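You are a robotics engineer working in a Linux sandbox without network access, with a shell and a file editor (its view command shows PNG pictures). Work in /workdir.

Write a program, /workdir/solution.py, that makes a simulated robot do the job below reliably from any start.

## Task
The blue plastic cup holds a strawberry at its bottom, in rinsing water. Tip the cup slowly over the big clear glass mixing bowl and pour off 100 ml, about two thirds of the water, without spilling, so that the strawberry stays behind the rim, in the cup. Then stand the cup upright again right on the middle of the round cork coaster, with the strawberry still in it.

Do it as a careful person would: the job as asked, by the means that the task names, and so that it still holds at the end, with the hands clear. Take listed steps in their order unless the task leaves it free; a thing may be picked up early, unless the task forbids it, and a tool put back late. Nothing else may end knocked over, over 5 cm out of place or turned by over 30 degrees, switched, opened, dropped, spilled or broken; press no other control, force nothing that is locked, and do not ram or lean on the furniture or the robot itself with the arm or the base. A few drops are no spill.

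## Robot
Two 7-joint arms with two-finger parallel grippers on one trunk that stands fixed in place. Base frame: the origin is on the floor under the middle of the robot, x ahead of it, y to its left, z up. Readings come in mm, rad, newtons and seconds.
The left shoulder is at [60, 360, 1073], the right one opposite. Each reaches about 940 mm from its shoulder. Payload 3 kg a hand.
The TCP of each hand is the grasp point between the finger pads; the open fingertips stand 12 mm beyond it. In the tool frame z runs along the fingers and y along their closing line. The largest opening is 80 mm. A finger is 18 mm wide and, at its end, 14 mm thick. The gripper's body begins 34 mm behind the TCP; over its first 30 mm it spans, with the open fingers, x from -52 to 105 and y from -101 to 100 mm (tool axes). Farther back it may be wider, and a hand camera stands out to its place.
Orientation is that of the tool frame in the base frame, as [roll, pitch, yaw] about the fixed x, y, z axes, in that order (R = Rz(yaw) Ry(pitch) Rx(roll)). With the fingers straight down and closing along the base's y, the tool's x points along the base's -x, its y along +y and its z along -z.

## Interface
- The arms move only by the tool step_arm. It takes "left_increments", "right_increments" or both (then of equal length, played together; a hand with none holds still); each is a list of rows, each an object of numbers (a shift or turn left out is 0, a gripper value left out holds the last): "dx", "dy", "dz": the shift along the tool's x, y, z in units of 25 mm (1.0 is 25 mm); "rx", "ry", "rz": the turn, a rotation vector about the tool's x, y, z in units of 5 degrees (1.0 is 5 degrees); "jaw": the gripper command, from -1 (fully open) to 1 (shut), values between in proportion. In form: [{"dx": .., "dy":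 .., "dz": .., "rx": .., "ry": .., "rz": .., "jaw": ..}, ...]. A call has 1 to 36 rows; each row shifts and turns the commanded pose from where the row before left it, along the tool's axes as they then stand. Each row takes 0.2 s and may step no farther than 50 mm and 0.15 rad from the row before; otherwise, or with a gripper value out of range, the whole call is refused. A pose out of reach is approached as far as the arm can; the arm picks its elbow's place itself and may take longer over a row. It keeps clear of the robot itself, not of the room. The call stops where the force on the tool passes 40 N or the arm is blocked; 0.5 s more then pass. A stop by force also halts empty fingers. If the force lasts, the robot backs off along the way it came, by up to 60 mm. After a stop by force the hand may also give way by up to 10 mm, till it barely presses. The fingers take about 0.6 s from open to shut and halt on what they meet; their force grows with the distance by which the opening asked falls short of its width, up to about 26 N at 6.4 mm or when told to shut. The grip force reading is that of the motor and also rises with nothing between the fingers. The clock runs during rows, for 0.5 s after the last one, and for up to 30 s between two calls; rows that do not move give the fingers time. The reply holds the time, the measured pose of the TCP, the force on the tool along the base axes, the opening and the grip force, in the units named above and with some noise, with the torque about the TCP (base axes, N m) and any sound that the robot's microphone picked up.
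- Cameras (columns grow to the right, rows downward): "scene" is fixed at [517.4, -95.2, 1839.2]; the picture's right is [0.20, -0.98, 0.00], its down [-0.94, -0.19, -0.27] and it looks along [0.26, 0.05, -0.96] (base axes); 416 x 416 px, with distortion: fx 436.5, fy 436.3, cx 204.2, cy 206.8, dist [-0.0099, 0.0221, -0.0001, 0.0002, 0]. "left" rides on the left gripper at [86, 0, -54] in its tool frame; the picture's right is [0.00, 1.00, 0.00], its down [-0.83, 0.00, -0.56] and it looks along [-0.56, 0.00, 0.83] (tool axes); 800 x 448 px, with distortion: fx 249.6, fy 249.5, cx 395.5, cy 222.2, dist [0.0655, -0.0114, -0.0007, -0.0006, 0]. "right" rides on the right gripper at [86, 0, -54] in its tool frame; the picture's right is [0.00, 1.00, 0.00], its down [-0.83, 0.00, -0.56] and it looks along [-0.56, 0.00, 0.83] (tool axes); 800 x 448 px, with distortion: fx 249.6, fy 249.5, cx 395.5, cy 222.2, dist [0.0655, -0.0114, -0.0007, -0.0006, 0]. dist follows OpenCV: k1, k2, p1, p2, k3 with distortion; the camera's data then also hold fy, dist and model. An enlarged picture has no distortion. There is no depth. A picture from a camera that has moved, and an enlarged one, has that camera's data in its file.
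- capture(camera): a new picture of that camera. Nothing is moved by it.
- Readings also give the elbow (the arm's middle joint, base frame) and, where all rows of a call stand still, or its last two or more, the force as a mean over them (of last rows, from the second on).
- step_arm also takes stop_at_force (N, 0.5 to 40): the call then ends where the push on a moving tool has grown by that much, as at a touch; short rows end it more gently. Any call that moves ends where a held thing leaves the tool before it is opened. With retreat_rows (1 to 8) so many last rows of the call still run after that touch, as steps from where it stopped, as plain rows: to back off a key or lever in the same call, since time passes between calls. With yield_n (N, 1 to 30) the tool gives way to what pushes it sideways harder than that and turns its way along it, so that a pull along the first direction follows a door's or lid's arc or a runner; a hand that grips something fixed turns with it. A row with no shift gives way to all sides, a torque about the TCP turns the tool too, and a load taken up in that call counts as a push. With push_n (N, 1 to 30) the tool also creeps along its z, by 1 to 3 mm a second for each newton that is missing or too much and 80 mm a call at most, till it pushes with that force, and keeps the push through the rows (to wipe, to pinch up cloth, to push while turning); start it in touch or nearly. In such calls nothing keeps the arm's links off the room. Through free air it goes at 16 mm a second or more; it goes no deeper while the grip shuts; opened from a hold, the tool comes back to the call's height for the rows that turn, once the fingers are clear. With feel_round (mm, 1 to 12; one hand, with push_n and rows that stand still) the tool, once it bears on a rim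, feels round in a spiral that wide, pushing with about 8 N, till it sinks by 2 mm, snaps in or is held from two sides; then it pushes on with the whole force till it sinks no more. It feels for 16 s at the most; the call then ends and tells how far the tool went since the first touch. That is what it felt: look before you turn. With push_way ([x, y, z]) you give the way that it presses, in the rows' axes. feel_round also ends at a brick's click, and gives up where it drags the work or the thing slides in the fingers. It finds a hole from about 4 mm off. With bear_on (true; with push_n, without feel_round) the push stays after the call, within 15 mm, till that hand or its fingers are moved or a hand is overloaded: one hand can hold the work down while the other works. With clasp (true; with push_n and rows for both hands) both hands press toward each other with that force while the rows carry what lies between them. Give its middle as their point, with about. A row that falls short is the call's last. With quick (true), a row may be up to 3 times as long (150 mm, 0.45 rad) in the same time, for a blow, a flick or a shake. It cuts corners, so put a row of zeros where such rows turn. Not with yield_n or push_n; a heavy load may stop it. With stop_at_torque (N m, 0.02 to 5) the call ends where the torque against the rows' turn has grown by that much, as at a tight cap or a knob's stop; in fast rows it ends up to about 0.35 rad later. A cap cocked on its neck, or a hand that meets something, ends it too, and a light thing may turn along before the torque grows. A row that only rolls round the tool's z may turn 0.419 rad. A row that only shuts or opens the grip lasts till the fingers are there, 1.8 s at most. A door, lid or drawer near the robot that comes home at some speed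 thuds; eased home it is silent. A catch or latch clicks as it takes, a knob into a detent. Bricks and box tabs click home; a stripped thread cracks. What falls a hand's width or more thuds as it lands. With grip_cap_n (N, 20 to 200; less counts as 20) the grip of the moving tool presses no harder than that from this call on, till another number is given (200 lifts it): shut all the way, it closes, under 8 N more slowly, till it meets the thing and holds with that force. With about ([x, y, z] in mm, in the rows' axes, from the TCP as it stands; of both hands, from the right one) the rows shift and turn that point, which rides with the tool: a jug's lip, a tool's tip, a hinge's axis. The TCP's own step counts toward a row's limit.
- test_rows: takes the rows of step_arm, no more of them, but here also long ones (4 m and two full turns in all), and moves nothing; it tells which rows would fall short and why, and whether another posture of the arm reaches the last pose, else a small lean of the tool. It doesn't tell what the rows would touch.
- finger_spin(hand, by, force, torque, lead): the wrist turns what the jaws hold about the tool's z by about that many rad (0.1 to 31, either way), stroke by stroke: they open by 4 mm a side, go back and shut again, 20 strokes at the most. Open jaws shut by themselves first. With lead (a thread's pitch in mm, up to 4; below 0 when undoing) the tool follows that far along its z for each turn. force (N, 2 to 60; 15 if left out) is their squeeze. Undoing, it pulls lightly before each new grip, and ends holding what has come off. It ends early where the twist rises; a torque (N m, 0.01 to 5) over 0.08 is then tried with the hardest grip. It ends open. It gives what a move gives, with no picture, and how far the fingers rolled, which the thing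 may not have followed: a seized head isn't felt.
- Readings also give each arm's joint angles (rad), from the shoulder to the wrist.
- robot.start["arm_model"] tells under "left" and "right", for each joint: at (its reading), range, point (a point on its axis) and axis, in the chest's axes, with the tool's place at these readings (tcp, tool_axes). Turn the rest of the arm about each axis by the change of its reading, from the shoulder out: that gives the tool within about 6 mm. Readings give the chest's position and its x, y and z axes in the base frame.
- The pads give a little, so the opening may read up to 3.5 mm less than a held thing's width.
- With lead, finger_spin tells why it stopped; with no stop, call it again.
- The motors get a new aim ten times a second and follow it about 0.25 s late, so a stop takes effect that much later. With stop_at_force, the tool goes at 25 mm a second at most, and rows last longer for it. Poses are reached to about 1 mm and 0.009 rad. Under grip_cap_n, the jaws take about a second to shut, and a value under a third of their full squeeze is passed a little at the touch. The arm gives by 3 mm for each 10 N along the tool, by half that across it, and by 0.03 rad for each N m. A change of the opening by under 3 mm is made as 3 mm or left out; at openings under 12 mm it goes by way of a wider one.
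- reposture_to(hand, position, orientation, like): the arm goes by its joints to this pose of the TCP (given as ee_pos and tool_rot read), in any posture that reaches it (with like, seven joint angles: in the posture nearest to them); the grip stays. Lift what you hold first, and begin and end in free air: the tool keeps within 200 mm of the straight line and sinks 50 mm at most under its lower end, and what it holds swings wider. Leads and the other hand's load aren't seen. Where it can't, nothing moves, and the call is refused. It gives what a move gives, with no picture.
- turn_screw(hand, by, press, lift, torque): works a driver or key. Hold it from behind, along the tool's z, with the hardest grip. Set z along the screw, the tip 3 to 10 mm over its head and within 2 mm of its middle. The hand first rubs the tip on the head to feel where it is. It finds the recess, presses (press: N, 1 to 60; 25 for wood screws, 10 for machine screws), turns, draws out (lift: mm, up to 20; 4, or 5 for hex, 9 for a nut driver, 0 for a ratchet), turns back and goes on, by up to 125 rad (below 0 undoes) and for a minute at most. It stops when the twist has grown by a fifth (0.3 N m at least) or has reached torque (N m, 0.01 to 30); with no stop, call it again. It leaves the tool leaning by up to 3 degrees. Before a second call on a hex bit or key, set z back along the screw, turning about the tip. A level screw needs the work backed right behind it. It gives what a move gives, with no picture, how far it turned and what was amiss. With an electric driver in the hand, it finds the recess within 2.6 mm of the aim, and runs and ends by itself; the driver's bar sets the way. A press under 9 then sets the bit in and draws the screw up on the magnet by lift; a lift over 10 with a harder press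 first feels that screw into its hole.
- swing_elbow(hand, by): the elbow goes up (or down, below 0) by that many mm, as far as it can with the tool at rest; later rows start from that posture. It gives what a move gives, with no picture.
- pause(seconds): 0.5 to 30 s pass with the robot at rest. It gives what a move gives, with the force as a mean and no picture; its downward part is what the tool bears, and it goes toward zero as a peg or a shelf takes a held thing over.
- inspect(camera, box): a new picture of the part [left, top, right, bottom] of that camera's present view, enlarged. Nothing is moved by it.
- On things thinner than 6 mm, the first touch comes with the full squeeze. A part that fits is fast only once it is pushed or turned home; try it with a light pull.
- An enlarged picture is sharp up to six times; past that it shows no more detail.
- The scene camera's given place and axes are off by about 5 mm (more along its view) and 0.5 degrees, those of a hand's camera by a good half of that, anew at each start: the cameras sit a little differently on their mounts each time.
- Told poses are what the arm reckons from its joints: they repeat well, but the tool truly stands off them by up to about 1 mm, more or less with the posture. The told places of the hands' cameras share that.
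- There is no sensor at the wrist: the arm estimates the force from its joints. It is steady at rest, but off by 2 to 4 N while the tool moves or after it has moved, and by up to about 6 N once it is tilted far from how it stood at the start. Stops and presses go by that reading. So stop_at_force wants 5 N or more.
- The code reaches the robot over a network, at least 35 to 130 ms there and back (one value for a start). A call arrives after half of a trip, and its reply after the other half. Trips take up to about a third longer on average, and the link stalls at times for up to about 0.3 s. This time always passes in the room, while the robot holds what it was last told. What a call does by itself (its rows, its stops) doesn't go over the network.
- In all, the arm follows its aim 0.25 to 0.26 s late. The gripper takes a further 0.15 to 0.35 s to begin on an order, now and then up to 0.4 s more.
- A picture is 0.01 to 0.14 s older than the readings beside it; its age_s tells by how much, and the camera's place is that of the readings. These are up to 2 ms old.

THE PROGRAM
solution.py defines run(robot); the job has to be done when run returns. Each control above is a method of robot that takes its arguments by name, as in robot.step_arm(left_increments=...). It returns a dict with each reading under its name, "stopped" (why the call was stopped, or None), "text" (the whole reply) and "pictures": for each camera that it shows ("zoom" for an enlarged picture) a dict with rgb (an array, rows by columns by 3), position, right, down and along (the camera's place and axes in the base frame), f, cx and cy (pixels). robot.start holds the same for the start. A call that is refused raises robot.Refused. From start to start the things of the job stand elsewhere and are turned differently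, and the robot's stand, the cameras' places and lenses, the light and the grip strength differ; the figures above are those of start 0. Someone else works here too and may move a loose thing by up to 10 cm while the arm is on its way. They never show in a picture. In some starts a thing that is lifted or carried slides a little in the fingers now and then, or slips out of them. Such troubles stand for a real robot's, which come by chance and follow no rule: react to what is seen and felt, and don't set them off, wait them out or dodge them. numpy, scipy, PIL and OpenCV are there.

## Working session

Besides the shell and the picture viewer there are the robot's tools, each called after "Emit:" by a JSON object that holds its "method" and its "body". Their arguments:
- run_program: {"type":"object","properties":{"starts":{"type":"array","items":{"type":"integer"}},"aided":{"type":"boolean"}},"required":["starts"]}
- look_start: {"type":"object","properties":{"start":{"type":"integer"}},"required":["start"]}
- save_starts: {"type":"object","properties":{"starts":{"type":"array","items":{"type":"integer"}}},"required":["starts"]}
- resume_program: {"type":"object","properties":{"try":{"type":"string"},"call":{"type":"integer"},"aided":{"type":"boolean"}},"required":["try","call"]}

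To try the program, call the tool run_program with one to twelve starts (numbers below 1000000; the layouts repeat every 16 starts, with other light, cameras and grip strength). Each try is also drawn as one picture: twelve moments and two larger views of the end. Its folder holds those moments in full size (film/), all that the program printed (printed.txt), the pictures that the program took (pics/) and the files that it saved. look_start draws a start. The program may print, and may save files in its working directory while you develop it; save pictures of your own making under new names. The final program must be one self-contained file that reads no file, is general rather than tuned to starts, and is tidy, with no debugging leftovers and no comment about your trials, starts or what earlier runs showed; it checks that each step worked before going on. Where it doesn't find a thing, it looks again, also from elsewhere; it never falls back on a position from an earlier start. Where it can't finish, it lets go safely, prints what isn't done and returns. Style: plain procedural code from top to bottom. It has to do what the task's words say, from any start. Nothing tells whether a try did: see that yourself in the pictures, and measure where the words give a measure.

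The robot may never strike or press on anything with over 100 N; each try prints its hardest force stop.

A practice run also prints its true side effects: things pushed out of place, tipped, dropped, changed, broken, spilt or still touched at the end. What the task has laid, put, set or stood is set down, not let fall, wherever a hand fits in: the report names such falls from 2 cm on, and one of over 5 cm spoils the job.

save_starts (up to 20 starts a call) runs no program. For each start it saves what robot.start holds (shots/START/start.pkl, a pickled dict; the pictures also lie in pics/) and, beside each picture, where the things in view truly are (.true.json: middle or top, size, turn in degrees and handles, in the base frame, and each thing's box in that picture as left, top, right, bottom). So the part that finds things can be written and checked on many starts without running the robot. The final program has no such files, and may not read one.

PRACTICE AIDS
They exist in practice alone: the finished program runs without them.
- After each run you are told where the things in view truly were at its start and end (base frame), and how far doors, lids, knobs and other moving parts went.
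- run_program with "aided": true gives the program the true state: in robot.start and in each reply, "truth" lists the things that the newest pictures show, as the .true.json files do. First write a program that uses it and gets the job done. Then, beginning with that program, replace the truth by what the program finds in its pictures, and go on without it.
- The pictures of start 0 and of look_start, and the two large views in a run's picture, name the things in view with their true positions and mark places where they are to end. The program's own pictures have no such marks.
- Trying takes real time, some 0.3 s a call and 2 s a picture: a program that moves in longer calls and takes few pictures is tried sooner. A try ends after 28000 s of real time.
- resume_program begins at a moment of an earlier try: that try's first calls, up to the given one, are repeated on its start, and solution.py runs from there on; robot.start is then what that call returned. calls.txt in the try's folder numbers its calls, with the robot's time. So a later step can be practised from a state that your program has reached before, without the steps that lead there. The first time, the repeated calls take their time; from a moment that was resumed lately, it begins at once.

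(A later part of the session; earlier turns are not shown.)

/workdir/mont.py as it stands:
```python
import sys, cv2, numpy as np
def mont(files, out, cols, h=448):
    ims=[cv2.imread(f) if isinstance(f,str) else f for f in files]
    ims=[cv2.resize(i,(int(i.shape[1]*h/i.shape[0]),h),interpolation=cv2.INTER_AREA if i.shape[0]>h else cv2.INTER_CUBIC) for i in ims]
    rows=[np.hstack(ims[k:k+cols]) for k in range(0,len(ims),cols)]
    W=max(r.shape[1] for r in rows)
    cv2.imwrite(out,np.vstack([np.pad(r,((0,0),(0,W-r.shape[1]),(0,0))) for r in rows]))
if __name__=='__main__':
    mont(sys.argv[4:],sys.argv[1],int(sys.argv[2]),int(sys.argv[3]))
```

```bash
cd /workdir && cat src.py | sed -n 1,420p
```

```text
"""Pours 100 ml of rinsing water from the blue cup into the glass bowl and stands the cup on its coaster.

The right hand holds the cup from the side, with its camera looking into it; the left hand's camera
watches the bowl and the coaster. The amount poured is read from the waterline inside the cup.
Lengths are in mm, angles in rad, volumes in ml. A cup's place is the middle of its rim.
"""
import cv2
import numpy as np
from scipy.ndimage import gaussian_filter1d, map_coordinates
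from scipy.optimize import brentq, least_squares
from scipy.spatial.transform import Rotation

DEV = {}  #DEV
UP = np.array([0.0, 0.0, 1.0])
WORK_AREA = ((350.0, 1250.0), (-650.0, 650.0))
RIGHT_SHOULDER = np.array([60.0, -360.0, 1073.0])
CAMERA_IN_TOOL = np.array([86.0, 0.0, -54.0])
PAD_CORNER = np.array([9.0, 49.7, 9.8])
HAND_UNDERSIDE = np.array([[-52.0, y, z] for y in (-101.0, 101.0) for z in (-34.0, -64.0)])

CUP_HEIGHT, CUP_RIM, CUP_FOOT = 78.0, 36.0, 28.0
CUP_DEPTH, CUP_BORE, CUP_TAPER = 75.0, 33.0, 0.105
CUP_PROFILE = [(34.6, 0.0), (CUP_RIM, -1.3), (CUP_FOOT, -CUP_HEIGHT)]
COASTER_RADIUS, COASTER_HEIGHT = 50.0, 6.0
COASTER_PROFILE = [(COASTER_RADIUS, 0.0), (COASTER_RADIUS, -COASTER_HEIGHT)]
BOWL_RADIUS, BOWL_HEIGHT = 113.0, 89.0

AMOUNT, AMOUNT_SLACK = 100.0, 4.0
GRASP_DIP, GRASP_SHORT, GRASP_DOWN = np.radians(12), 7.0, 19.0
RIM_CLEARANCE = 14.0
STEEPEST_TIP = np.radians(72)
OVERRUN = 0.0


# ---------------------------------------------------------------- geometry

def unit(v):
    return v / np.linalg.norm(v, axis=-1, keepdims=True)


def level_way(heading):
    return np.array([np.cos(heading), np.sin(heading), 0.0])


def bearing(point):
    """The heading from the right shoulder to a point."""
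    return np.arctan2(point[1] - RIGHT_SHOULDER[1], point[0] - RIGHT_SHOULDER[0])


def apart(a, b):
    return np.hypot(a[0] - b[0], a[1] - b[1])


def lean(axis):
    return np.arccos(np.clip(axis[2], -1, 1))


def turn_about(axis, angle):
    return Rotation.from_rotvec(np.asarray(axis) * angle).as_matrix()


def leaning(axis):
    """The shortest turn that takes the vertical to this axis."""
    return Rotation.align_vectors([axis], [UP])[0].as_matrix()


def tool_axes(heading, dip):
    """Fingers pointing along the heading and down by the dip, closing level, the camera on top."""
    z = level_way(heading) * np.cos(dip) - UP * np.sin(dip)
    y = level_way(heading - np.pi / 2)
    return np.column_stack([np.cross(y, z), y, z])


def circle(radius, height, count=96):
    a = np.linspace(0, 2 * np.pi, count, endpoint=False)
    return np.column_stack([radius * np.cos(a), radius * np.sin(a), np.full(count, height)])


def room_upright(depth):
    """The empty room in the upright cup over a waterline this far under the rim."""
    return np.pi * (CUP_BORE ** 3 - (CUP_BORE - CUP_TAPER * depth) ** 3) / (3000 * CUP_TAPER)


def room_tipped(tip):
    """The empty room in the tipped cup when the water stands at its lip."""
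    depths = (np.arange(300) + 0.5) * CUP_DEPTH / 300
    radii = CUP_BORE - CUP_TAPER * depths
    chord = np.clip((CUP_BORE - depths / np.tan(tip)) / radii, -1, 1)
    return np.mean(radii ** 2 * (np.arccos(-chord) + chord * np.sqrt(1 - chord ** 2))) * CUP_DEPTH / 1000


def tip_for(room):
    room = np.clip(room, room_tipped(0.05), room_tipped(STEEPEST_TIP))
    return brentq(lambda tip: room_tipped(tip) - room, 0.04, STEEPEST_TIP + 0.01)


# ---------------------------------------------------------------- pictures

def project(pic, points):
    d = np.asarray(points, float) - pic['position']
    depth = np.maximum(d @ pic['along'], 1.0)
    x, y = np.clip(d @ pic['right'] / depth, -2.0, 2.0), np.clip(d @ pic['down'] / depth, -1.2, 1.2)
    k1, k2, p1, p2, k3 = pic.get('dist', np.zeros(5))
    s = x * x + y * y
    g = 1 + s * (k1 + s * (k2 + s * k3))
    x, y = x * g + 2 * p1 * x * y + p2 * (s + 2 * x * x), y * g + p1 * (s + 2 * y * y) + 2 * p2 * x * y
    return np.stack([pic['cx'] + pic['f'] * x, pic['cy'] + pic.get('fy', pic['f']) * y], axis=-1)


def rays(pic, pixels):
    matrix = np.array([[pic['f'], 0, pic['cx']], [0, pic.get('fy', pic['f']), pic['cy']], [0, 0, 1]])
    lens = np.array(pic.get('dist', np.zeros(5)), float)
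    xy = cv2.undistortPoints(np.array(pixels, float).reshape(-1, 1, 2), matrix, lens)[:, 0]
    return unit(pic['along'] + np.outer(xy[:, 0], pic['right']) + np.outer(xy[:, 1], pic['down']))


def sample(image, pixels):
    return map_coordinates(image, [pixels[..., 1], pixels[..., 0]], order=1, mode='nearest')


def in_view(pic, pixels, margin=1):
    rows, columns = pic['rgb'].shape[:2]
    return np.all((pixels >= margin) & (pixels <= [columns - 1 - margin, rows - 1 - margin]), axis=-1)


def channels(pic, blur=0.8):
    return cv2.split(cv2.GaussianBlur(pic['rgb'].astype(np.float32), (0, 0), blur))


def redness(red, green):
    return (red - green) / (red + green + 40)


def outline(pic, profile, centre, axis, count=160):
    """Points on the outline of a round body, from its centre, with their pixels and outward normals."""
    body = np.vstack([circle(*ring) for ring in profile]) @ leaning(axis).T
    pixels = project(pic, centre + body)
    hull = cv2.convexHull(pixels.astype(np.float32), returnPoints=False)[:, 0]
    hull = np.append(hull, hull[0])
    way = np.r_[0, np.cumsum(np.linalg.norm(np.diff(pixels[hull], axis=0), axis=1))]
    stops = np.linspace(0, way[-1], count, endpoint=False)
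    points = np.column_stack([np.interp(stops, way, body[hull, k]) for k in range(3)])
    pixels = project(pic, centre + points)
    normals = unit(np.roll(pixels, -1, axis=0) - np.roll(pixels, 1, axis=0) + 1e-9)[:, ::-1] * [1, -1]
    return points, pixels, normals * np.sign(np.sum(normals * (pixels - pixels.mean(axis=0))))


def fit_outline(pic, image, step, profile, centre, axis, freedom, searches):
    """Fits a round body to the edges where the image falls outward by the step or more.

    With freedom 3 the body only shifts, with 5 it may also lean. Gives its centre, its axis
    and the share of its outline that lies on such edges.
    """
    support = 0.0
    for search in searches:
        scale = pic['f'] / max((centre - pic['position']) @ pic['along'], 40.0)
        points, pixels, normals = outline(pic, profile, centre, axis)
        reach = max(3.0, search * scale)
        offsets = np.arange(-reach - 3, reach + 3.1, 0.5)
        lines = sample(image, pixels[:, None] + offsets[:, None] * normals[:, None])
        fall = -gaussian_filter1d(lines, 1.5, axis=1, order=1)
        each, best = np.arange(len(fall)), 6 + np.argmax(fall[:, 6:-6], axis=1)
        before, peak, after = fall[each, best - 1], fall[each, best], fall[each, best + 1]
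        shift = offsets[best] + np.clip(0.25 * (after - before) / (2 * peak - before - after + 1e-9), -0.25, 0.25)
        edges = pixels + shift[:, None] * normals
        seen = in_view(pic, pixels, 3)
        good = seen & in_view(pic, edges, 3) & (lines[each, best - 5] - lines[each, best + 5] > step)
        if good.sum() < 20:
            return centre, axis, 0.0

        def misses(change):
            change = np.pad(change, (0, 6 - freedom))
            moved = centre + change[:3] + points[good] @ turn_about(change[3:], 1 / 40).T
            return np.sum((project(pic, moved) - edges[good]) * normals[good], axis=1)

        fit = least_squares(misses, np.zeros(freedom), loss='cauchy', f_scale=max(0.5, reach / 6), max_nfev=40)
        change = np.pad(fit.x, (0, 6 - freedom))
        centre, axis = centre + change[:3], turn_about(change[3:], 1 / 40) @ axis
        support = np.sum(np.abs(fit.fun) < max(1.0, 0.6 * scale)) / max(seen.sum(), len(seen) / 2)
    return centre, axis, support


def fit_cup(pic, centre, axis=UP, freedom=3):
    red, _, blue = channels(pic)
    centre, axis, support = fit_outline(pic, blue - red, 10, CUP_PROFILE, centre, axis, 3, (14, 7, 3, 1.2))
    if freedom > 3:
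        return fit_outline(pic, blue - red, 10, CUP_PROFILE, centre, axis, freedom, (6, 3, 1.5, 1.2))
    return centre, axis, support


def fit_coaster(pic, centre):
    red, green, blue = channels(pic)
    cork = np.where(blue < red, redness(red, green), 0.5)
    centre, _, support = fit_outline(pic, cork, 0.025, COASTER_PROFILE, centre, UP, 3, (9, 4, 2, 1.2))
    return centre, support


def cup_guesses(pic):
    """Rough places of the blue things in a picture, each taken to be as wide as the cup; the bluest first."""
    red, _, blue = channels(pic)
    blueness = (blue - red) / (blue + red + 40)
    mask = cv2.morphologyEx((blueness > 0.04).astype(np.uint8), cv2.MORPH_CLOSE, np.ones((5, 5), np.uint8))
    _, labels, stats, _ = cv2.connectedComponentsWithStats(mask)
    guesses = []
    for label in 1 + np.argsort(-stats[1:, cv2.CC_STAT_AREA])[:12]:
        if stats[label, cv2.CC_STAT_AREA] < 40:
            break
        blob = labels == label
        edge = rays(pic, cv2.convexHull(np.argwhere(blob)[:, ::-1].astype(np.int32))[:, 0])
        middle = unit(edge.max(axis=0) + edge.min(axis=0))
        side = unit(np.cross(middle, UP + [1e-3, 0, 0]))
        ahead = np.cross(side, middle)
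        distance = 2 * CUP_RIM / max(np.ptp(edge @ side), 1e-3)
        centre = (pic['position'] + distance * middle
                  + side * distance * (np.max(edge @ side) + np.min(edge @ side)) / 2
                  + ahead * (distance * np.max(edge @ ahead) - CUP_RIM * abs(middle[2])))
        if all(low < value < high for value, (low, high) in zip(centre, WORK_AREA)):
            guesses.append((np.percentile(blueness[blob], 80), centre))
    return [centre for _, centre in sorted(guesses, key=lambda guess: -guess[0])[:4]]


def top_view(pic, height):
    """The picture laid on a level plane, 1.5 mm a pixel: the points, their colours and which are in view."""
    xs, ys = (np.arange(low, high, 1.5) for low, high in WORK_AREA)
    points = np.stack(np.broadcast_arrays(xs[None, :], ys[:, None], height), axis=-1)
    pixels = project(pic, points).astype(np.float32)
    smooth = cv2.GaussianBlur(pic['rgb'].astype(np.float32), (0, 0), 0.5)
    colours = cv2.remap(smooth, pixels[..., 0], pixels[..., 1], cv2.INTER_LINEAR, borderMode=cv2.BORDER_REPLICATE)
    return points, colours, in_view(pic, pixels)


def rings(points, logs, seen, radius):
    """The middles of the circles of this radius that run best along edges of a top view, with their scores."""
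    gx, gy = (cv2.Sobel(logs, cv2.CV_32F, *way) / 8 for way in ((1, 0), (0, 1)))
    weight = (seen / (np.sum(gx * gx + gy * gy, axis=2) + 0.015 ** 2)).astype(np.float32)
    half = int(radius / 1.5) + 5
    y, x = np.mgrid[-half:half + 1, -half:half + 1]
    ring = np.exp(-0.5 * ((np.hypot(x, y) * 1.5 - radius) / 1.8) ** 2)
    wave = ring / ring.sum() * np.exp(2j * np.arctan2(y, x))
    votes = sum(cv2.filter2D(part.sum(axis=2) * weight, -1, kernel.copy(), borderType=cv2.BORDER_CONSTANT)
                for part, kernel in ((gx * gx - gy * gy, wave.real), (2 * gx * gy, wave.imag)))
    found = []
    for _ in range(8):
        row, column = np.unravel_index(np.argmax(votes), votes.shape)
        found.append((points[row, column], float(votes[row, column])))
        cv2.circle(votes, (int(column), int(row)), 15, -1.0, -1)
    return found


def bowl_in(pic, counter):
    """The middle of the glass bowl's rim: a ring with printed dots, through which the counter shows."""
    points, colours, seen = top_view(pic, counter + BOWL_HEIGHT)
    logs = np.log(colours + 15)
    pits = cv2.morphologyEx(logs[..., 1], cv2.MORPH_BLACKHAT, np.ones((9, 9), np.uint8))
    _, _, stats, middles = cv2.connectedComponentsWithStats(((pits > 0.12) & seen).astype(np.uint8))
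    dots = points[0, 0, :2] + 1.5 * middles[stats[:, 2:4].max(axis=1) <= 10]
    for centre, score in rings(points, logs, seen, BOWL_RADIUS):
        distance = np.linalg.norm(points - centre, axis=-1)
        inside, outside = seen & (distance < 90), seen & (np.abs(distance - BOWL_RADIUS - 14) < 8)
        if score < 0.3 or not inside.any() or not outside.any():
            continue
        tint = np.median(logs[inside], axis=0) - np.median(logs[outside], axis=0)
        printed = np.sum(np.linalg.norm(dots - centre[:2], axis=1) < BOWL_RADIUS)
        print('   bowl?', centre.round(), round(score, 2), tint.round(2), printed)  #DEV
        if np.ptp(tint) < 0.2 and abs(tint.mean()) < 0.35 and printed >= 15:
            return centre
    return None


def coaster_guesses(pic, counter):
    """The middles of the discs that are as wide as the coaster and redder than what lies round them."""
    points, colours, seen = top_view(pic, counter + COASTER_HEIGHT)
    cork = redness(colours[..., 0], colours[..., 1])
    guesses = []
    for centre, score in rings(points, np.log(colours + 15), seen, COASTER_RADIUS):
        distance = np.linalg.norm(points - centre, axis=-1) - COASTER_RADIUS
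        inside, outside = seen & (np.abs(distance + 9) < 5), seen & (np.abs(distance - 12) < 5)
        if score > 0.25 and inside.any() and outside.any():
            if np.percentile(cork[inside], 65) > np.median(cork[outside]) + 0.04:
                guesses.append(centre)
    return guesses[:3]


def waterline(pic, centre, axis):
    """How far the calm water lies under the rim's middle, or None where no clear waterline shows."""
    turn = leaning(axis)
    eye, up = (pic['position'] - centre) @ turn, UP @ turn
    depths = np.arange(3.0, CUP_DEPTH - 5, 0.1)
    around = circle(1.0, 0.0, 180)
    height = -depths[:, None] - (CUP_BORE - CUP_TAPER * depths)[:, None] * (around @ up) / up[2]
    wall = (CUP_BORE + CUP_TAPER * height)[..., None] * around + height[..., None] * UP
    at_rim = wall + (eye - wall) * (height / (height - eye[2]))[..., None]
    pixels = project(pic, centre + wall @ turn.T)
    facing = np.sum(unit(eye - wall) * (CUP_TAPER * UP - around), axis=-1)
    seen = in_view(pic, pixels, 3) & (np.linalg.norm(at_rim, axis=-1) < CUP_BORE - 1.5) & (facing > 0.22)
    red, _, blue = channels(pic, 1.0)
    paleness = sample(np.log((red + 12) / (blue + 12)), pixels)
    rise = gaussian_filter1d(gaussian_filter1d(paleness, 6, axis=0, order=1), 1.5, axis=1, mode='wrap') / 0.1
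    score = np.sum(np.clip(rise, -0.2, 0.2) * seen, axis=1) / np.maximum(seen.sum(axis=1), 30)
    score -= gaussian_filter1d(score, 40)
    best = np.argmax(score)
    rival = score[np.abs(depths - depths[best]) > 3].max()
    print('   level %.1f score %.3f rival %.3f room %.1f' % (depths[best], score[best], rival, room_upright(depths[best])))  #DEV
    return depths[best] if score[best] > max(0.015, 1.8 * rival) else None


def camera_error(pic, place, axes):
    """How far a hand's camera sits from its given place, in the tool's axes, told by the open fingers' dark pads."""
    grey = np.log(sum(channels(pic, 0.6)) / 3 + 20)
    ys, zs = PAD_CORNER[1] + np.arange(-9, 9, 0.1), PAD_CORNER[2] + np.arange(-10, 10, 0.1)
    sides, tips = [], []
    for side in (-1, 1):
        face = np.stack(np.broadcast_arrays(PAD_CORNER[0], side * ys[None, :], zs[:, None]), axis=-1)
        shade = sample(grey, project(pic, place + face @ axes.T))
        sides.append(ys[np.argmax(gaussian_filter1d(shade[:50].mean(axis=0), 4, order=1))])
        on_pad = np.abs(ys - sides[-1] + 3.5) < 2
        tips.append(zs[np.argmax(gaussian_filter1d(shade[:, on_pad].mean(axis=1), 4, order=1))] if on_pad.any() else np.nan)
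    scale, sight = np.mean(sides) / PAD_CORNER[1], PAD_CORNER - CAMERA_IN_TOOL
    error = np.array([sight[0] - sight[0] / scale, (sides[0] - sides[1]) / 2 / scale,
                      sight[2] - (np.mean(tips) - CAMERA_IN_TOOL[2]) / scale])
    print('   camera error', error.round(1), np.round(tips, 1))  #DEV
    return error if abs(tips[0] - tips[1]) < 2 and np.linalg.norm(error) < 12 else None


def strawberry_in(pic, centre, axis):
    """Whether something red of a strawberry's size shows through the cup's mouth."""
    red, green, _ = channels(pic, 2.0)
    mouth = np.zeros(red.shape, np.uint8)
    cv2.fillPoly(mouth, [project(pic, centre + circle(CUP_BORE, 0.0) @ leaning(axis).T).astype(np.int32)], 1)
    inside = redness(red, green)[mouth > 0]
    print('   berry', np.mean(inside > 0.1).round(3), np.percentile(inside, [50, 90, 97]).round(2))  #DEV
    return inside.size > 0 and np.mean(inside > 0.1) > 0.012


# ---------------------------------------------------------------- moving

def tool_pose(now, hand='right'):
    return np.array(now[hand + '_ee_pos'], float), Rotation.from_euler('xyz', now[hand + '_tool_rot']).as_matrix()


def rows_through(now, poses, hand='right'):
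    place, axes = tool_pose(now, hand)
    rows = []
    for next_place, next_axes in poses:
        shift = axes.T @ (next_place - place) / 25
        turn = Rotation.from_matrix(axes.T @ next_axes).as_rotvec(degrees=True) / 5
        rows.append(dict(zip(('dx', 'dy', 'dz', 'rx', 'ry', 'rz'), map(float, [*shift, *turn]))))
        place, axes = next_place, next_axes
    return rows


def in_reach(robot, now, poses, hand='right'):
    reply = robot.test_rows(**{hand + '_increments': rows_through(now, poses, hand)})
    if 'every row' not in reply['text']: print('   ', reply['text'])  #DEV
    return 'fall short' not in reply['text']


def follow(robot, now, poses, hand='right', **options):
    """Takes the tool through the poses, one a row; tells whether it got to the last one."""
    rows = rows_through(now, poses, hand)
    for first in range(0, len(rows), 36):
        now.update(robot.step_arm(**{hand + '_increments': rows[first:first + 36]}, **options))
        if now['stopped']:
            break
    place, axes = tool_pose(now, hand)
    print('  t %.1f' % now['time_s'], hand, place.round(1), (place - poses[-1][0]).round(1), now[hand + '_joint angles'], now[hand + '_finger_gap'], now[hand + '_contact_force'], now['stopped'], [line for line in now['text'].splitlines() if 'sound' in line or 'hear' in line])  #DEV
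    return (not now['stopped'] and np.linalg.norm(place - poses[-1][0]) < 6
            and Rotation.from_matrix(axes.T @ poses[-1][1]).magnitude() < 0.05)


def move(robot, now, pose, speed=150.0, spin=0.45, hand='right', **options):
    """A straight move that starts and ends gently, at this mean speed (mm/s) and spin (rad/s) at most."""
    place, axes = tool_pose(now, hand)
    shift, turn = pose[0] - place, Rotation.from_matrix(axes.T @ pose[1]).as_rotvec()
    count = int(np.ceil(max(np.linalg.norm(shift) / speed, np.linalg.norm(turn) / spin, 0.5) / 0.2))
    shares = (1 - np.cos(np.pi * np.arange(1, count + 1) / count)) / 2
    return follow(robot, now, [(place + s * shift, axes @ turn_about(turn, s)) for s in shares], hand, **options)


def shift_by(robot, now, shift, speed, **options):
    place, axes = tool_pose(now)
    return move(robot, now, (place + shift, axes), speed, **options)


def watch(robot, now, point, heading=np.radians(-75)):
    """Aims the left hand's camera at a point on the counter, from high on the left."""
    axes = tool_axes(heading, np.radians(70)) @ turn_about(UP, np.pi)
    camera = point - 340 * level_way(heading) + 350 * UP
    return move(robot, now, (camera - axes @ CAMERA_IN_TOOL, axes), hand='left')


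def let_go(robot, now):
    """Opens the fingers and draws them back from the cup and up."""
    now.update(robot.step_arm(right_increments=[{'jaw': -1.0}]))
    back = -unit(tool_pose(now)[1][:, 2] * [1, 1, 0])
    shift_by(robot, now, 65 * back + 3 * UP, 60)
    shift_by(robot, now, 20 * back + 130 * UP, 130)


# ---------------------------------------------------------------- looking

def look(robot, camera):
    return robot.capture(camera=camera)['pictures'][camera]


def look_closely(robot, camera, pic, points):
    """An enlarged picture round these points, which are placed by a picture from the camera's present pose."""
    rows, columns = pic['rgb'].shape[:2]
    pixels = np.clip(project(pic, points), 0, [columns, rows])
    half = np.clip(max(np.ptp(pixels, axis=0) / [columns, rows]) / 2, 0.085, 0.5) * np.array([columns, rows])
    middle = np.clip((pixels.min(axis=0) + pixels.max(axis=0)) / 2, half, [columns, rows] - half)
    box = [int(value) for value in (*(middle - half), *(middle + half))]
    return robot.inspect(camera=camera, box=box)['pictures']['zoom']


def round_cup(centre, axis=UP, margin=10.0):
    rim, foot = circle(CUP_RIM + margin, 0.0, 16), circle(CUP_FOOT + margin, -CUP_HEIGHT, 16)
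    return centre + np.vstack([rim, foot]) @ leaning(axis).T
```

```bash
cd /workdir && sed -n 421,900p src.py; cat build.py; cat show.py; cat tools_common.py
```

```text
def find_cup(robot, cameras, expected=None):
    """The place of the upright cup, from the first of these cameras that shows it, or None."""
    for camera in cameras:
        pic = look(robot, camera)
        for guess in ([] if expected is None else [expected]) + cup_guesses(pic):
            centre, _, support = fit_cup(pic, guess)
            if support < 0.5:
                continue
            if np.linalg.norm(centre - pic['position']) > 260:
                centre, _, support = fit_cup(look_closely(robot, camera, pic, round_cup(centre)), centre)
            print('   cup', camera, centre.round(1), round(support, 2))  #DEV
            if support > 0.6:
                return centre
    return None


def viewpoints(robot, now, point):
    """Names the cameras to try in turn; between tries the left hand goes to look from elsewhere."""
    yield 'left'
    for heading in (-60, -90, -40):
        watch(robot, now, point, np.radians(heading))
        yield 'left'
    yield 'scene'
    yield 'right'


def find_bowl(robot, now, counter, near):
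    for camera in viewpoints(robot, now, np.r_[near[:2], counter]):
        bowl = bowl_in(look(robot, camera), counter)
        if bowl is not None:
            return bowl
    return None


def find_coaster(robot, now, counter, near, cup=None):
    """The middle of the coaster's top; given the cup's place over it, the way from the cup's foot to there."""
    for camera in viewpoints(robot, now, np.r_[near[:2], counter]):
        pic = look(robot, camera)
        for guess in coaster_guesses(pic, counter):
            shown = guess + circle(COASTER_RADIUS + 12, 0.0, 16)
            zoom = look_closely(robot, camera, pic, shown if cup is None else np.vstack([shown, round_cup(cup)]))
            coaster, support = fit_coaster(zoom, guess)
            print('   coaster', camera, guess.round(1), coaster.round(1), round(support, 2))  #DEV
            if support < 0.4 or abs(coaster[2] - guess[2]) > 25:
                continue
            if cup is None:
                return coaster
            rim, axis, support = fit_cup(zoom, cup, freedom=5)
            print('   cup over it', rim.round(1), np.degrees(axis[:2]).round(1), round(support, 2))  #DEV
            if support > 0.55:
                return coaster - (rim - CUP_HEIGHT * axis)
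    return None


def holding(now):
    return 50 < now['right_finger_gap'] < 76


def cup_in_hand(now, grip):
    """The place and the axis of the held cup. A grip is the tool's pose in the frame of the cup."""
    place, axes = tool_pose(now)
    cup_axes = axes @ grip[1].T
    return place - cup_axes @ grip[0], cup_axes[:, 2]


def grip_on(now, centre, axis):
    place, axes = tool_pose(now)
    ahead = unit(axes[:, 2] - axis * (axes[:, 2] @ axis))
    cup_axes = np.column_stack([ahead, np.cross(axis, ahead), axis])
    return cup_axes.T @ (place - centre), cup_axes.T @ axes


def look_at_grip(robot, now, grip):
    """Measures anew how the cup sits between the fingers. Gives the grip, or None if the cup is not there."""
    for _ in range(2):
        if now['right_finger_gap'] < 50:
            break
        pic = look(robot, 'right')
        for guess in [cup_in_hand(now, grip)[0]] + cup_guesses(pic)[:1]:
            centre, axis, support = fit_cup(pic, guess, cup_in_hand(now, grip)[1], freedom=5)
            g = grip_on(now, centre, axis); print('   grip', g[0].round(1), Rotation.from_matrix(g[1] @ tool_axes(0, GRASP_DIP).T).as_rotvec(degrees=True).round(1), round(support, 2), 'lean %.1f' % np.degrees(lean(axis)))  #DEV
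            if support > 0.6 and np.linalg.norm(centre - tool_pose(now)[0]) < 60:
                return grip_on(now, centre, axis)
        now.update(robot.pause(seconds=0.5))
    return None


def upright_pose(grip, centre, heading):
    """The tool's pose that holds the cup upright at this place."""
    turn = turn_about(UP, heading)
    return centre + turn @ grip[0], turn @ grip[1]


def measure_room(robot, now, grip):
    """The empty room over the water in the held cup, once the water lies calm, or None."""
    pic, depths = look(robot, 'right'), []
    centre, axis = cup_in_hand(now, grip)
    for _ in range(6):
        zoom = look_closely(robot, 'right', pic, round_cup(centre, axis, 6.0))
        seen_centre, seen_axis, support = fit_cup(zoom, centre, axis, freedom=5)
        depth = waterline(zoom, seen_centre, seen_axis) if support > 0.6 else None
        if depth is not None:
            if depths and abs(depth - depths[-1]) < 0.5:
                return room_upright((depth + depths[-1]) / 2)
            depths.append(depth)
        now.update(robot.pause(seconds=0.6))
    return room_upright(np.median(depths)) if len(depths) > 2 else None


# ---------------------------------------------------------------- the steps of the job

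def side_heading(robot, now, grip, cup, bowl):
    """A heading for the hand at this place of the cup that is in reach and keeps the hand off the bowl."""
    footprint = np.array([[x, side * y, 0.0] for x, y in ((8, 56), (-39, 101), (-110, 101), (-190, 101))
                          for side in (-1, 1)])
    headings = bearing(cup) + np.radians([36, 30, 44, 24, 52, 60, 70])
    gaps = [min(apart(cup + turn_about(UP, heading) @ corner, bowl) for corner in footprint) for heading in headings]
    for index in np.argsort(-np.minimum(gaps, BOWL_RADIUS + 20), kind='stable'):
        poses = [upright_pose(grip, cup + height * UP, headings[index]) for height in (110, 0)]
        if gaps[index] > BOWL_RADIUS - 5 and in_reach(robot, now, poses):
            return headings[index]
    return None


def take_cup(robot, now, cup, bowl):
    """Closes in on the cup, looking again at each stage, and grips it. Gives the grip, or None."""
    grip = np.array([-GRASP_SHORT, 0.0, -GRASP_DOWN]), tool_axes(0.0, GRASP_DIP)
    heading = side_heading(robot, now, grip, cup, bowl)
    if heading is None:
        return None
    ahead, error = level_way(heading), None
    for back, up, speed, slack in ((110, 110, 150, 30), (85, 0, 100, 12), (50, 0, 60, 5)):
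        there = move(robot, now, upright_pose(grip, cup - back * ahead + up * UP, heading), speed)
        seen = find_cup(robot, ['right'], cup) if there else None
        if seen is None or np.linalg.norm(seen - cup) > slack:
            shift_by(robot, now, -10 * ahead + (110 - up) * UP, 120)
            return None
        cup = seen
        if error is None and up == 0:
            error = camera_error(look(robot, 'right'), *tool_pose(now))
    if error is not None:
        grip = grip[0] + grip[1] @ error, grip[1]
    move(robot, now, upright_pose(grip, cup, heading), 40)
    seen = look_at_grip(robot, now, grip)
    if seen is not None and np.linalg.norm(seen[0] - grip[0]) < 4.5:
        now.update(robot.step_arm(right_increments=[{'jaw': 1.0}], grip_cap_n=30))
        print('   shut', now['right_finger_gap'], now['right_gripper_force'])  #DEV
        if holding(now):
            return seen
    let_go(robot, now)
    return None


def carry(robot, now, grip, centre, heading, speed=70.0):
    """Takes the cup upright to this place and looks at the grip there. Gives the grip, or None if the cup is lost."""
    move(robot, now, upright_pose(grip, centre, heading), speed, 0.25)
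    return look_at_grip(robot, now, grip)


def tipped_pose(grip, spot, heading, slant, tip):
    """The tool's pose with the cup tipped over this spot of the bowl's mouth, as low as clears the bowl.

    The cup tips toward the left of the heading by the slant. Slow water clings to its wall and
    drips from its foot, so the middle of that wall stays over the spot, not the lip.
    """
    way = level_way(heading + slant)
    turn = turn_about(np.cross(UP, way), tip)
    place, axes = upright_pose(grip, 32 * UP - CUP_BORE * way, heading)
    place, axes = turn @ place, turn @ axes
    foot = turn @ ((CUP_FOOT - CUP_BORE) * way + (32 - CUP_HEIGHT) * UP)
    lowest = min(foot[2], np.min(place[2] + HAND_UNDERSIDE @ axes[2]))
    return spot + place + (RIM_CLEARANCE - lowest) * UP, axes


def plan_pour(robot, now, grip, bowl):
    """The spot, heading and slant for a pour as near the bowl's middle as the arm reaches, or None."""
    for reach, swing, slant in ((895, 34, 45), (910, 30, 52), (880, 34, 45), (925, 28, 56), (935, 24, 62)):
        short = max(0.0, apart(bowl, RIGHT_SHOULDER) - reach)
        plan = bowl - short * level_way(bearing(bowl)), bearing(bowl) + np.radians(swing), np.radians(slant)
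        poses = [tipped_pose(grip, *plan, tip) for tip in np.linspace(0, STEEPEST_TIP, 9)]
        if short < (40 if reach < 925 else 65) and in_reach(robot, now, poses):
            return plan
    return None


def tip_cup(robot, now, grip, plan, start, end, rate):
    count = int(np.clip(np.ceil(abs(end - start) / np.radians(rate) / 0.2), 3, 36))
    return follow(robot, now, [tipped_pose(grip, *plan, tip) for tip in np.linspace(start, end, count + 1)[1:]])


def pour(robot, now, grip, plan, first, last):
    """Tips the cup, slowly from where water first runs, to the last angle and rights it again.

    Gives the grip (None if the cup is lost) and the steepest angle that the cup truly had.
    """
    stages = [(first - 0.1, 12.0), ((first + last) / 2, 6.0), (last - 0.07, 5.0), (last, 4.0)]
    tip = steepest = 0.0
    for end, rate in stages:
        if end < last and end < tip + 0.06:
            continue
        there = tip_cup(robot, now, grip, plan, tip, end, rate)
        tip = end
        if not holding(now):
            return None, steepest
        grip = look_at_grip(robot, now, grip) or grip
        steepest = max(steepest, lean(cup_in_hand(now, grip)[1]))
        if not there or steepest > last:
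            break
    now.update(robot.pause(seconds=1.5))
    tip_cup(robot, now, grip, plan, tip, 0.0, 14.0)
    now.update(robot.pause(seconds=1.0))
    return look_at_grip(robot, now, grip), steepest


def pour_off(robot, now, grip, counter, bowl, water):
    """Pours until the amount is out, keeping count in `water`. Gives the grip and the bowl's place."""
    overrun = OVERRUN
    for _ in range(8):
        seen = find_bowl(robot, now, counter, bowl)
        if seen is None:
            print('The bowl is nowhere to be seen.')
            break
        bowl = seen
        if DEV.get('spill'): bowl = seen = np.r_[DEV['beside'], seen[2]]  #DEV
        plan = plan_pour(robot, now, grip, bowl)
        if plan is None:
            print('The bowl is out of reach.')
            break
        pose = tipped_pose(grip, *plan, 0.0)
        arrived = np.linalg.norm(pose[0] - tool_pose(now)[0]) < 10
        there = move(robot, now, pose, 70, 0.25)
        grip = look_at_grip(robot, now, grip)
        if grip is None:
            break
        if not there or not arrived:
            continue
        room = measure_room(robot, now, grip) if water['poured'] == 0 else water['first'] + water['poured']
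        if room is None:
            print('The waterline is not to be seen.')
            break
        water.setdefault('first', room)
        goal = water['first'] + AMOUNT - (2.0 if water['poured'] == 0 else 0.0)
        last = tip_for(goal - overrun)
        grip, steepest = pour(robot, now, grip, plan, tip_for(room - overrun), last)
        room = None if grip is None else measure_room(robot, now, grip)
        if room is None:
            print('The waterline is not to be seen: the amount is reckoned from how far the cup was tipped.')
            room = room_tipped(max(steepest, 0.05)) + overrun
        water['poured'] = max(room - water['first'], 0.0)
        overrun = room - room_tipped(max(steepest, 0.05))
        print('POUR first %.1f last %.1f steepest %.1f room %.1f overrun %.1f poured %.1f' % (water['first'], np.degrees(last), np.degrees(steepest), room, overrun, water['poured']))  #DEV
        if grip is None or water['poured'] > AMOUNT - AMOUNT_SLACK or last >= STEEPEST_TIP - 1e-3:
            break
    return grip, bowl


def lower_cup(robot, now, gap):
    """Lowers the held cup by about this gap, until it bears on what is under it."""
    floor = tool_pose(now)[0][2] - gap
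    shift_by(robot, now, -max(gap - 5, 0) * UP, 40)
    for _ in range(4):
        place, axes = tool_pose(now)
        heights = np.arange(place[2] - 1.5, floor - 10, -1.5)
        if len(heights) == 0:
            break
        follow(robot, now, [(np.r_[place[:2], height], axes) for height in heights], stop_at_force=5)
        if tool_pose(now)[0][2] < floor + 3:
            break


def stand_cup(robot, now, grip, counter, bowl, origin):
    """Stands the held cup on the middle of the coaster, or else where it was taken from, and lets go."""
    high = counter + BOWL_HEIGHT + RIM_CLEARANCE + CUP_HEIGHT
    for _ in range(3):
        coaster = find_coaster(robot, now, counter, origin)
        goal = origin if coaster is None else np.r_[coaster[:2], counter + COASTER_HEIGHT + CUP_HEIGHT]
        heading = side_heading(robot, now, grip, goal, bowl)
        if heading is None:
            goal, heading = origin, bearing(origin) + np.radians(36)
        grip = carry(robot, now, grip, np.r_[goal[:2], high], heading)
        grip = grip and carry(robot, now, grip, goal + 18 * UP, heading)
        if grip is None:
            break
        way = find_coaster(robot, now, counter, goal, cup_in_hand(now, grip)[0])
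        print('   way', way)  #DEV
        if way is None or goal is origin:
            break
        if np.hypot(*way[:2]) < 20:
            shift_by(robot, now, way * [1, 1, 0], 30)
            lower_cup(robot, now, -way[2])
            let_go(robot, now)
            return
        grip = carry(robot, now, grip, np.r_[goal[:2], high], heading)
        if grip is None:
            break
    if holding(now):
        lower_cup(robot, now, tool_pose(now)[0][2] + GRASP_DOWN - CUP_HEIGHT - counter - COASTER_HEIGHT / 2)
    let_go(robot, now)


def run(robot):
    now = dict(robot.start)
    if DEV.get('spill'): DEV['beside'] = None  #DEV

    # Find the cup, and have the left hand's camera watch it and the bowl.
    cup = find_cup(robot, ['scene', 'left', 'right'])
    for side in (250.0, -100.0):
        if cup is None:
            place = tool_pose(now, 'left')[0]
            watch(robot, now, np.array([750.0, side - 150, place[2] - 320]))
            cup = find_cup(robot, ['left', 'scene'])
    if cup is None:
        print('Not done: the cup is nowhere to be seen, so nothing was poured.')
        return
    counter = cup[2] - CUP_HEIGHT - COASTER_HEIGHT
    bowl = bowl_in(look(robot, 'scene'), counter)
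    watch(robot, now, np.r_[cup[:2] if bowl is None else (cup[:2] + bowl[:2]) / 2, counter])
    seen = find_cup(robot, ['left'], cup)
    if seen is not None:
        cup, counter = seen, seen[2] - CUP_HEIGHT - COASTER_HEIGHT
    if DEV.get('spill'): DEV['beside'] = cup[:2] + [140, -130]  #DEV

    water = {'poured': 0.0}
    pouring_over, centred, strawberry = False, False, False
    for _ in range(8):
        # Grip the cup from the side and lift it over the height of the bowl.
        bowl = find_bowl(robot, now, counter, cup if bowl is None else bowl)
        if bowl is None:
            print('The bowl is nowhere to be seen.')
            break
        grip = take_cup(robot, now, cup, bowl)
        if grip is not None:
            cup = cup_in_hand(now, grip)[0]
            heading = np.arctan2(*tool_pose(now)[1][1::-1, 2])
            high = counter + BOWL_HEIGHT + RIM_CLEARANCE + CUP_HEIGHT
            grip = carry(robot, now, grip, np.r_[cup[:2], high], heading, 50)

            # Pour, then see that the strawberry has stayed behind.
            if grip is not None and not pouring_over:
                grip, bowl = pour_off(robot, now, grip, counter, bowl, water)
                pouring_over = grip is not None or water['poured'] > AMOUNT - AMOUNT_SLACK
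            if grip is not None:
                strawberry = strawberry_in(look(robot, 'right'), *cup_in_hand(now, grip))

            # Stand the cup on the coaster.
            if holding(now):
                stand_cup(robot, now, grip, counter, bowl, cup)
            else:
                let_go(robot, now)

        # See where the cup stands now, and go round again if the job asks for it.
        for camera in viewpoints(robot, now, np.r_[cup[:2], counter]):
            seen = find_cup(robot, [camera], cup)
            if seen is not None:
                break
        if seen is None:
            print('The cup is not to be seen standing upright.')
            break
        cup = seen
        if pouring_over:
            way = find_coaster(robot, now, counter, cup, cup)
            print('   final way', way)  #DEV
            centred = way is not None and np.hypot(*way[:2]) < 5
            if centred or way is None:
                break

    print('Poured %.0f ml.' % water['poured'])
    if abs(water['poured'] - AMOUNT) > 10:
        print('Not done: that is not the %.0f ml asked for.' % AMOUNT)
    if not strawberry:
        print('Not done: the strawberry was not seen in the cup after pouring.')
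    if not centred:
        print('Not done: the cup was not seen standing on the middle of the coaster.')
import sys,re
s=open('/workdir/src.py').read()
if sys.argv[1]=='final':
    s=''.join(l for l in s.splitlines(True) if not l.rstrip().endswith('#DEV'))
else:
    s=s.replace('DEV = {}  #DEV','DEV = %s  #DEV'%sys.argv[1])
open('/workdir/solution.py','w').write(s)
from tools_common import *
from src import *
from mont import mont
import glob,sys
np.set_printoptions(precision=1,suppress=True,linewidth=200)
cam=lambda p: np.column_stack([p['right'],p['down'],p['along']])
def inhand(p): return p['position']+cam(p)@np.array([0,23.,80.])
def draw(p,prof,c,a=UP,v=None):
    v=p['rgb'][:,:,::-1].copy() if v is None else v
    for u in outline(p,prof,c,a,80)[1]: cv2.circle(v,(int(u[0]*8),int(u[1]*8)),8,(0,0,255),-1,cv2.LINE_AA,3)
    return v
import pickle, json, numpy as np, cv2
def load(s):
    return pickle.load(open(f'shots/{s}/start.pkl','rb'))
def truth(s):
    T={}
    for c in ['scene','left','right']:
        for t in json.load(open(f'shots/{s}/pics/000_{c}.true.json'))['things']:
            T[(t['name'],tuple(t['centre']))]=t
    return list(T.values())
def rd(path):
    d=json.load(open(path+'.json'))
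    for k in ('position','right','down','along','dist'):
        if k in d: d[k]=np.array(d[k],float)
    d['rgb']=cv2.imread(path+'.png')[:,:,::-1].copy()
    return d
```

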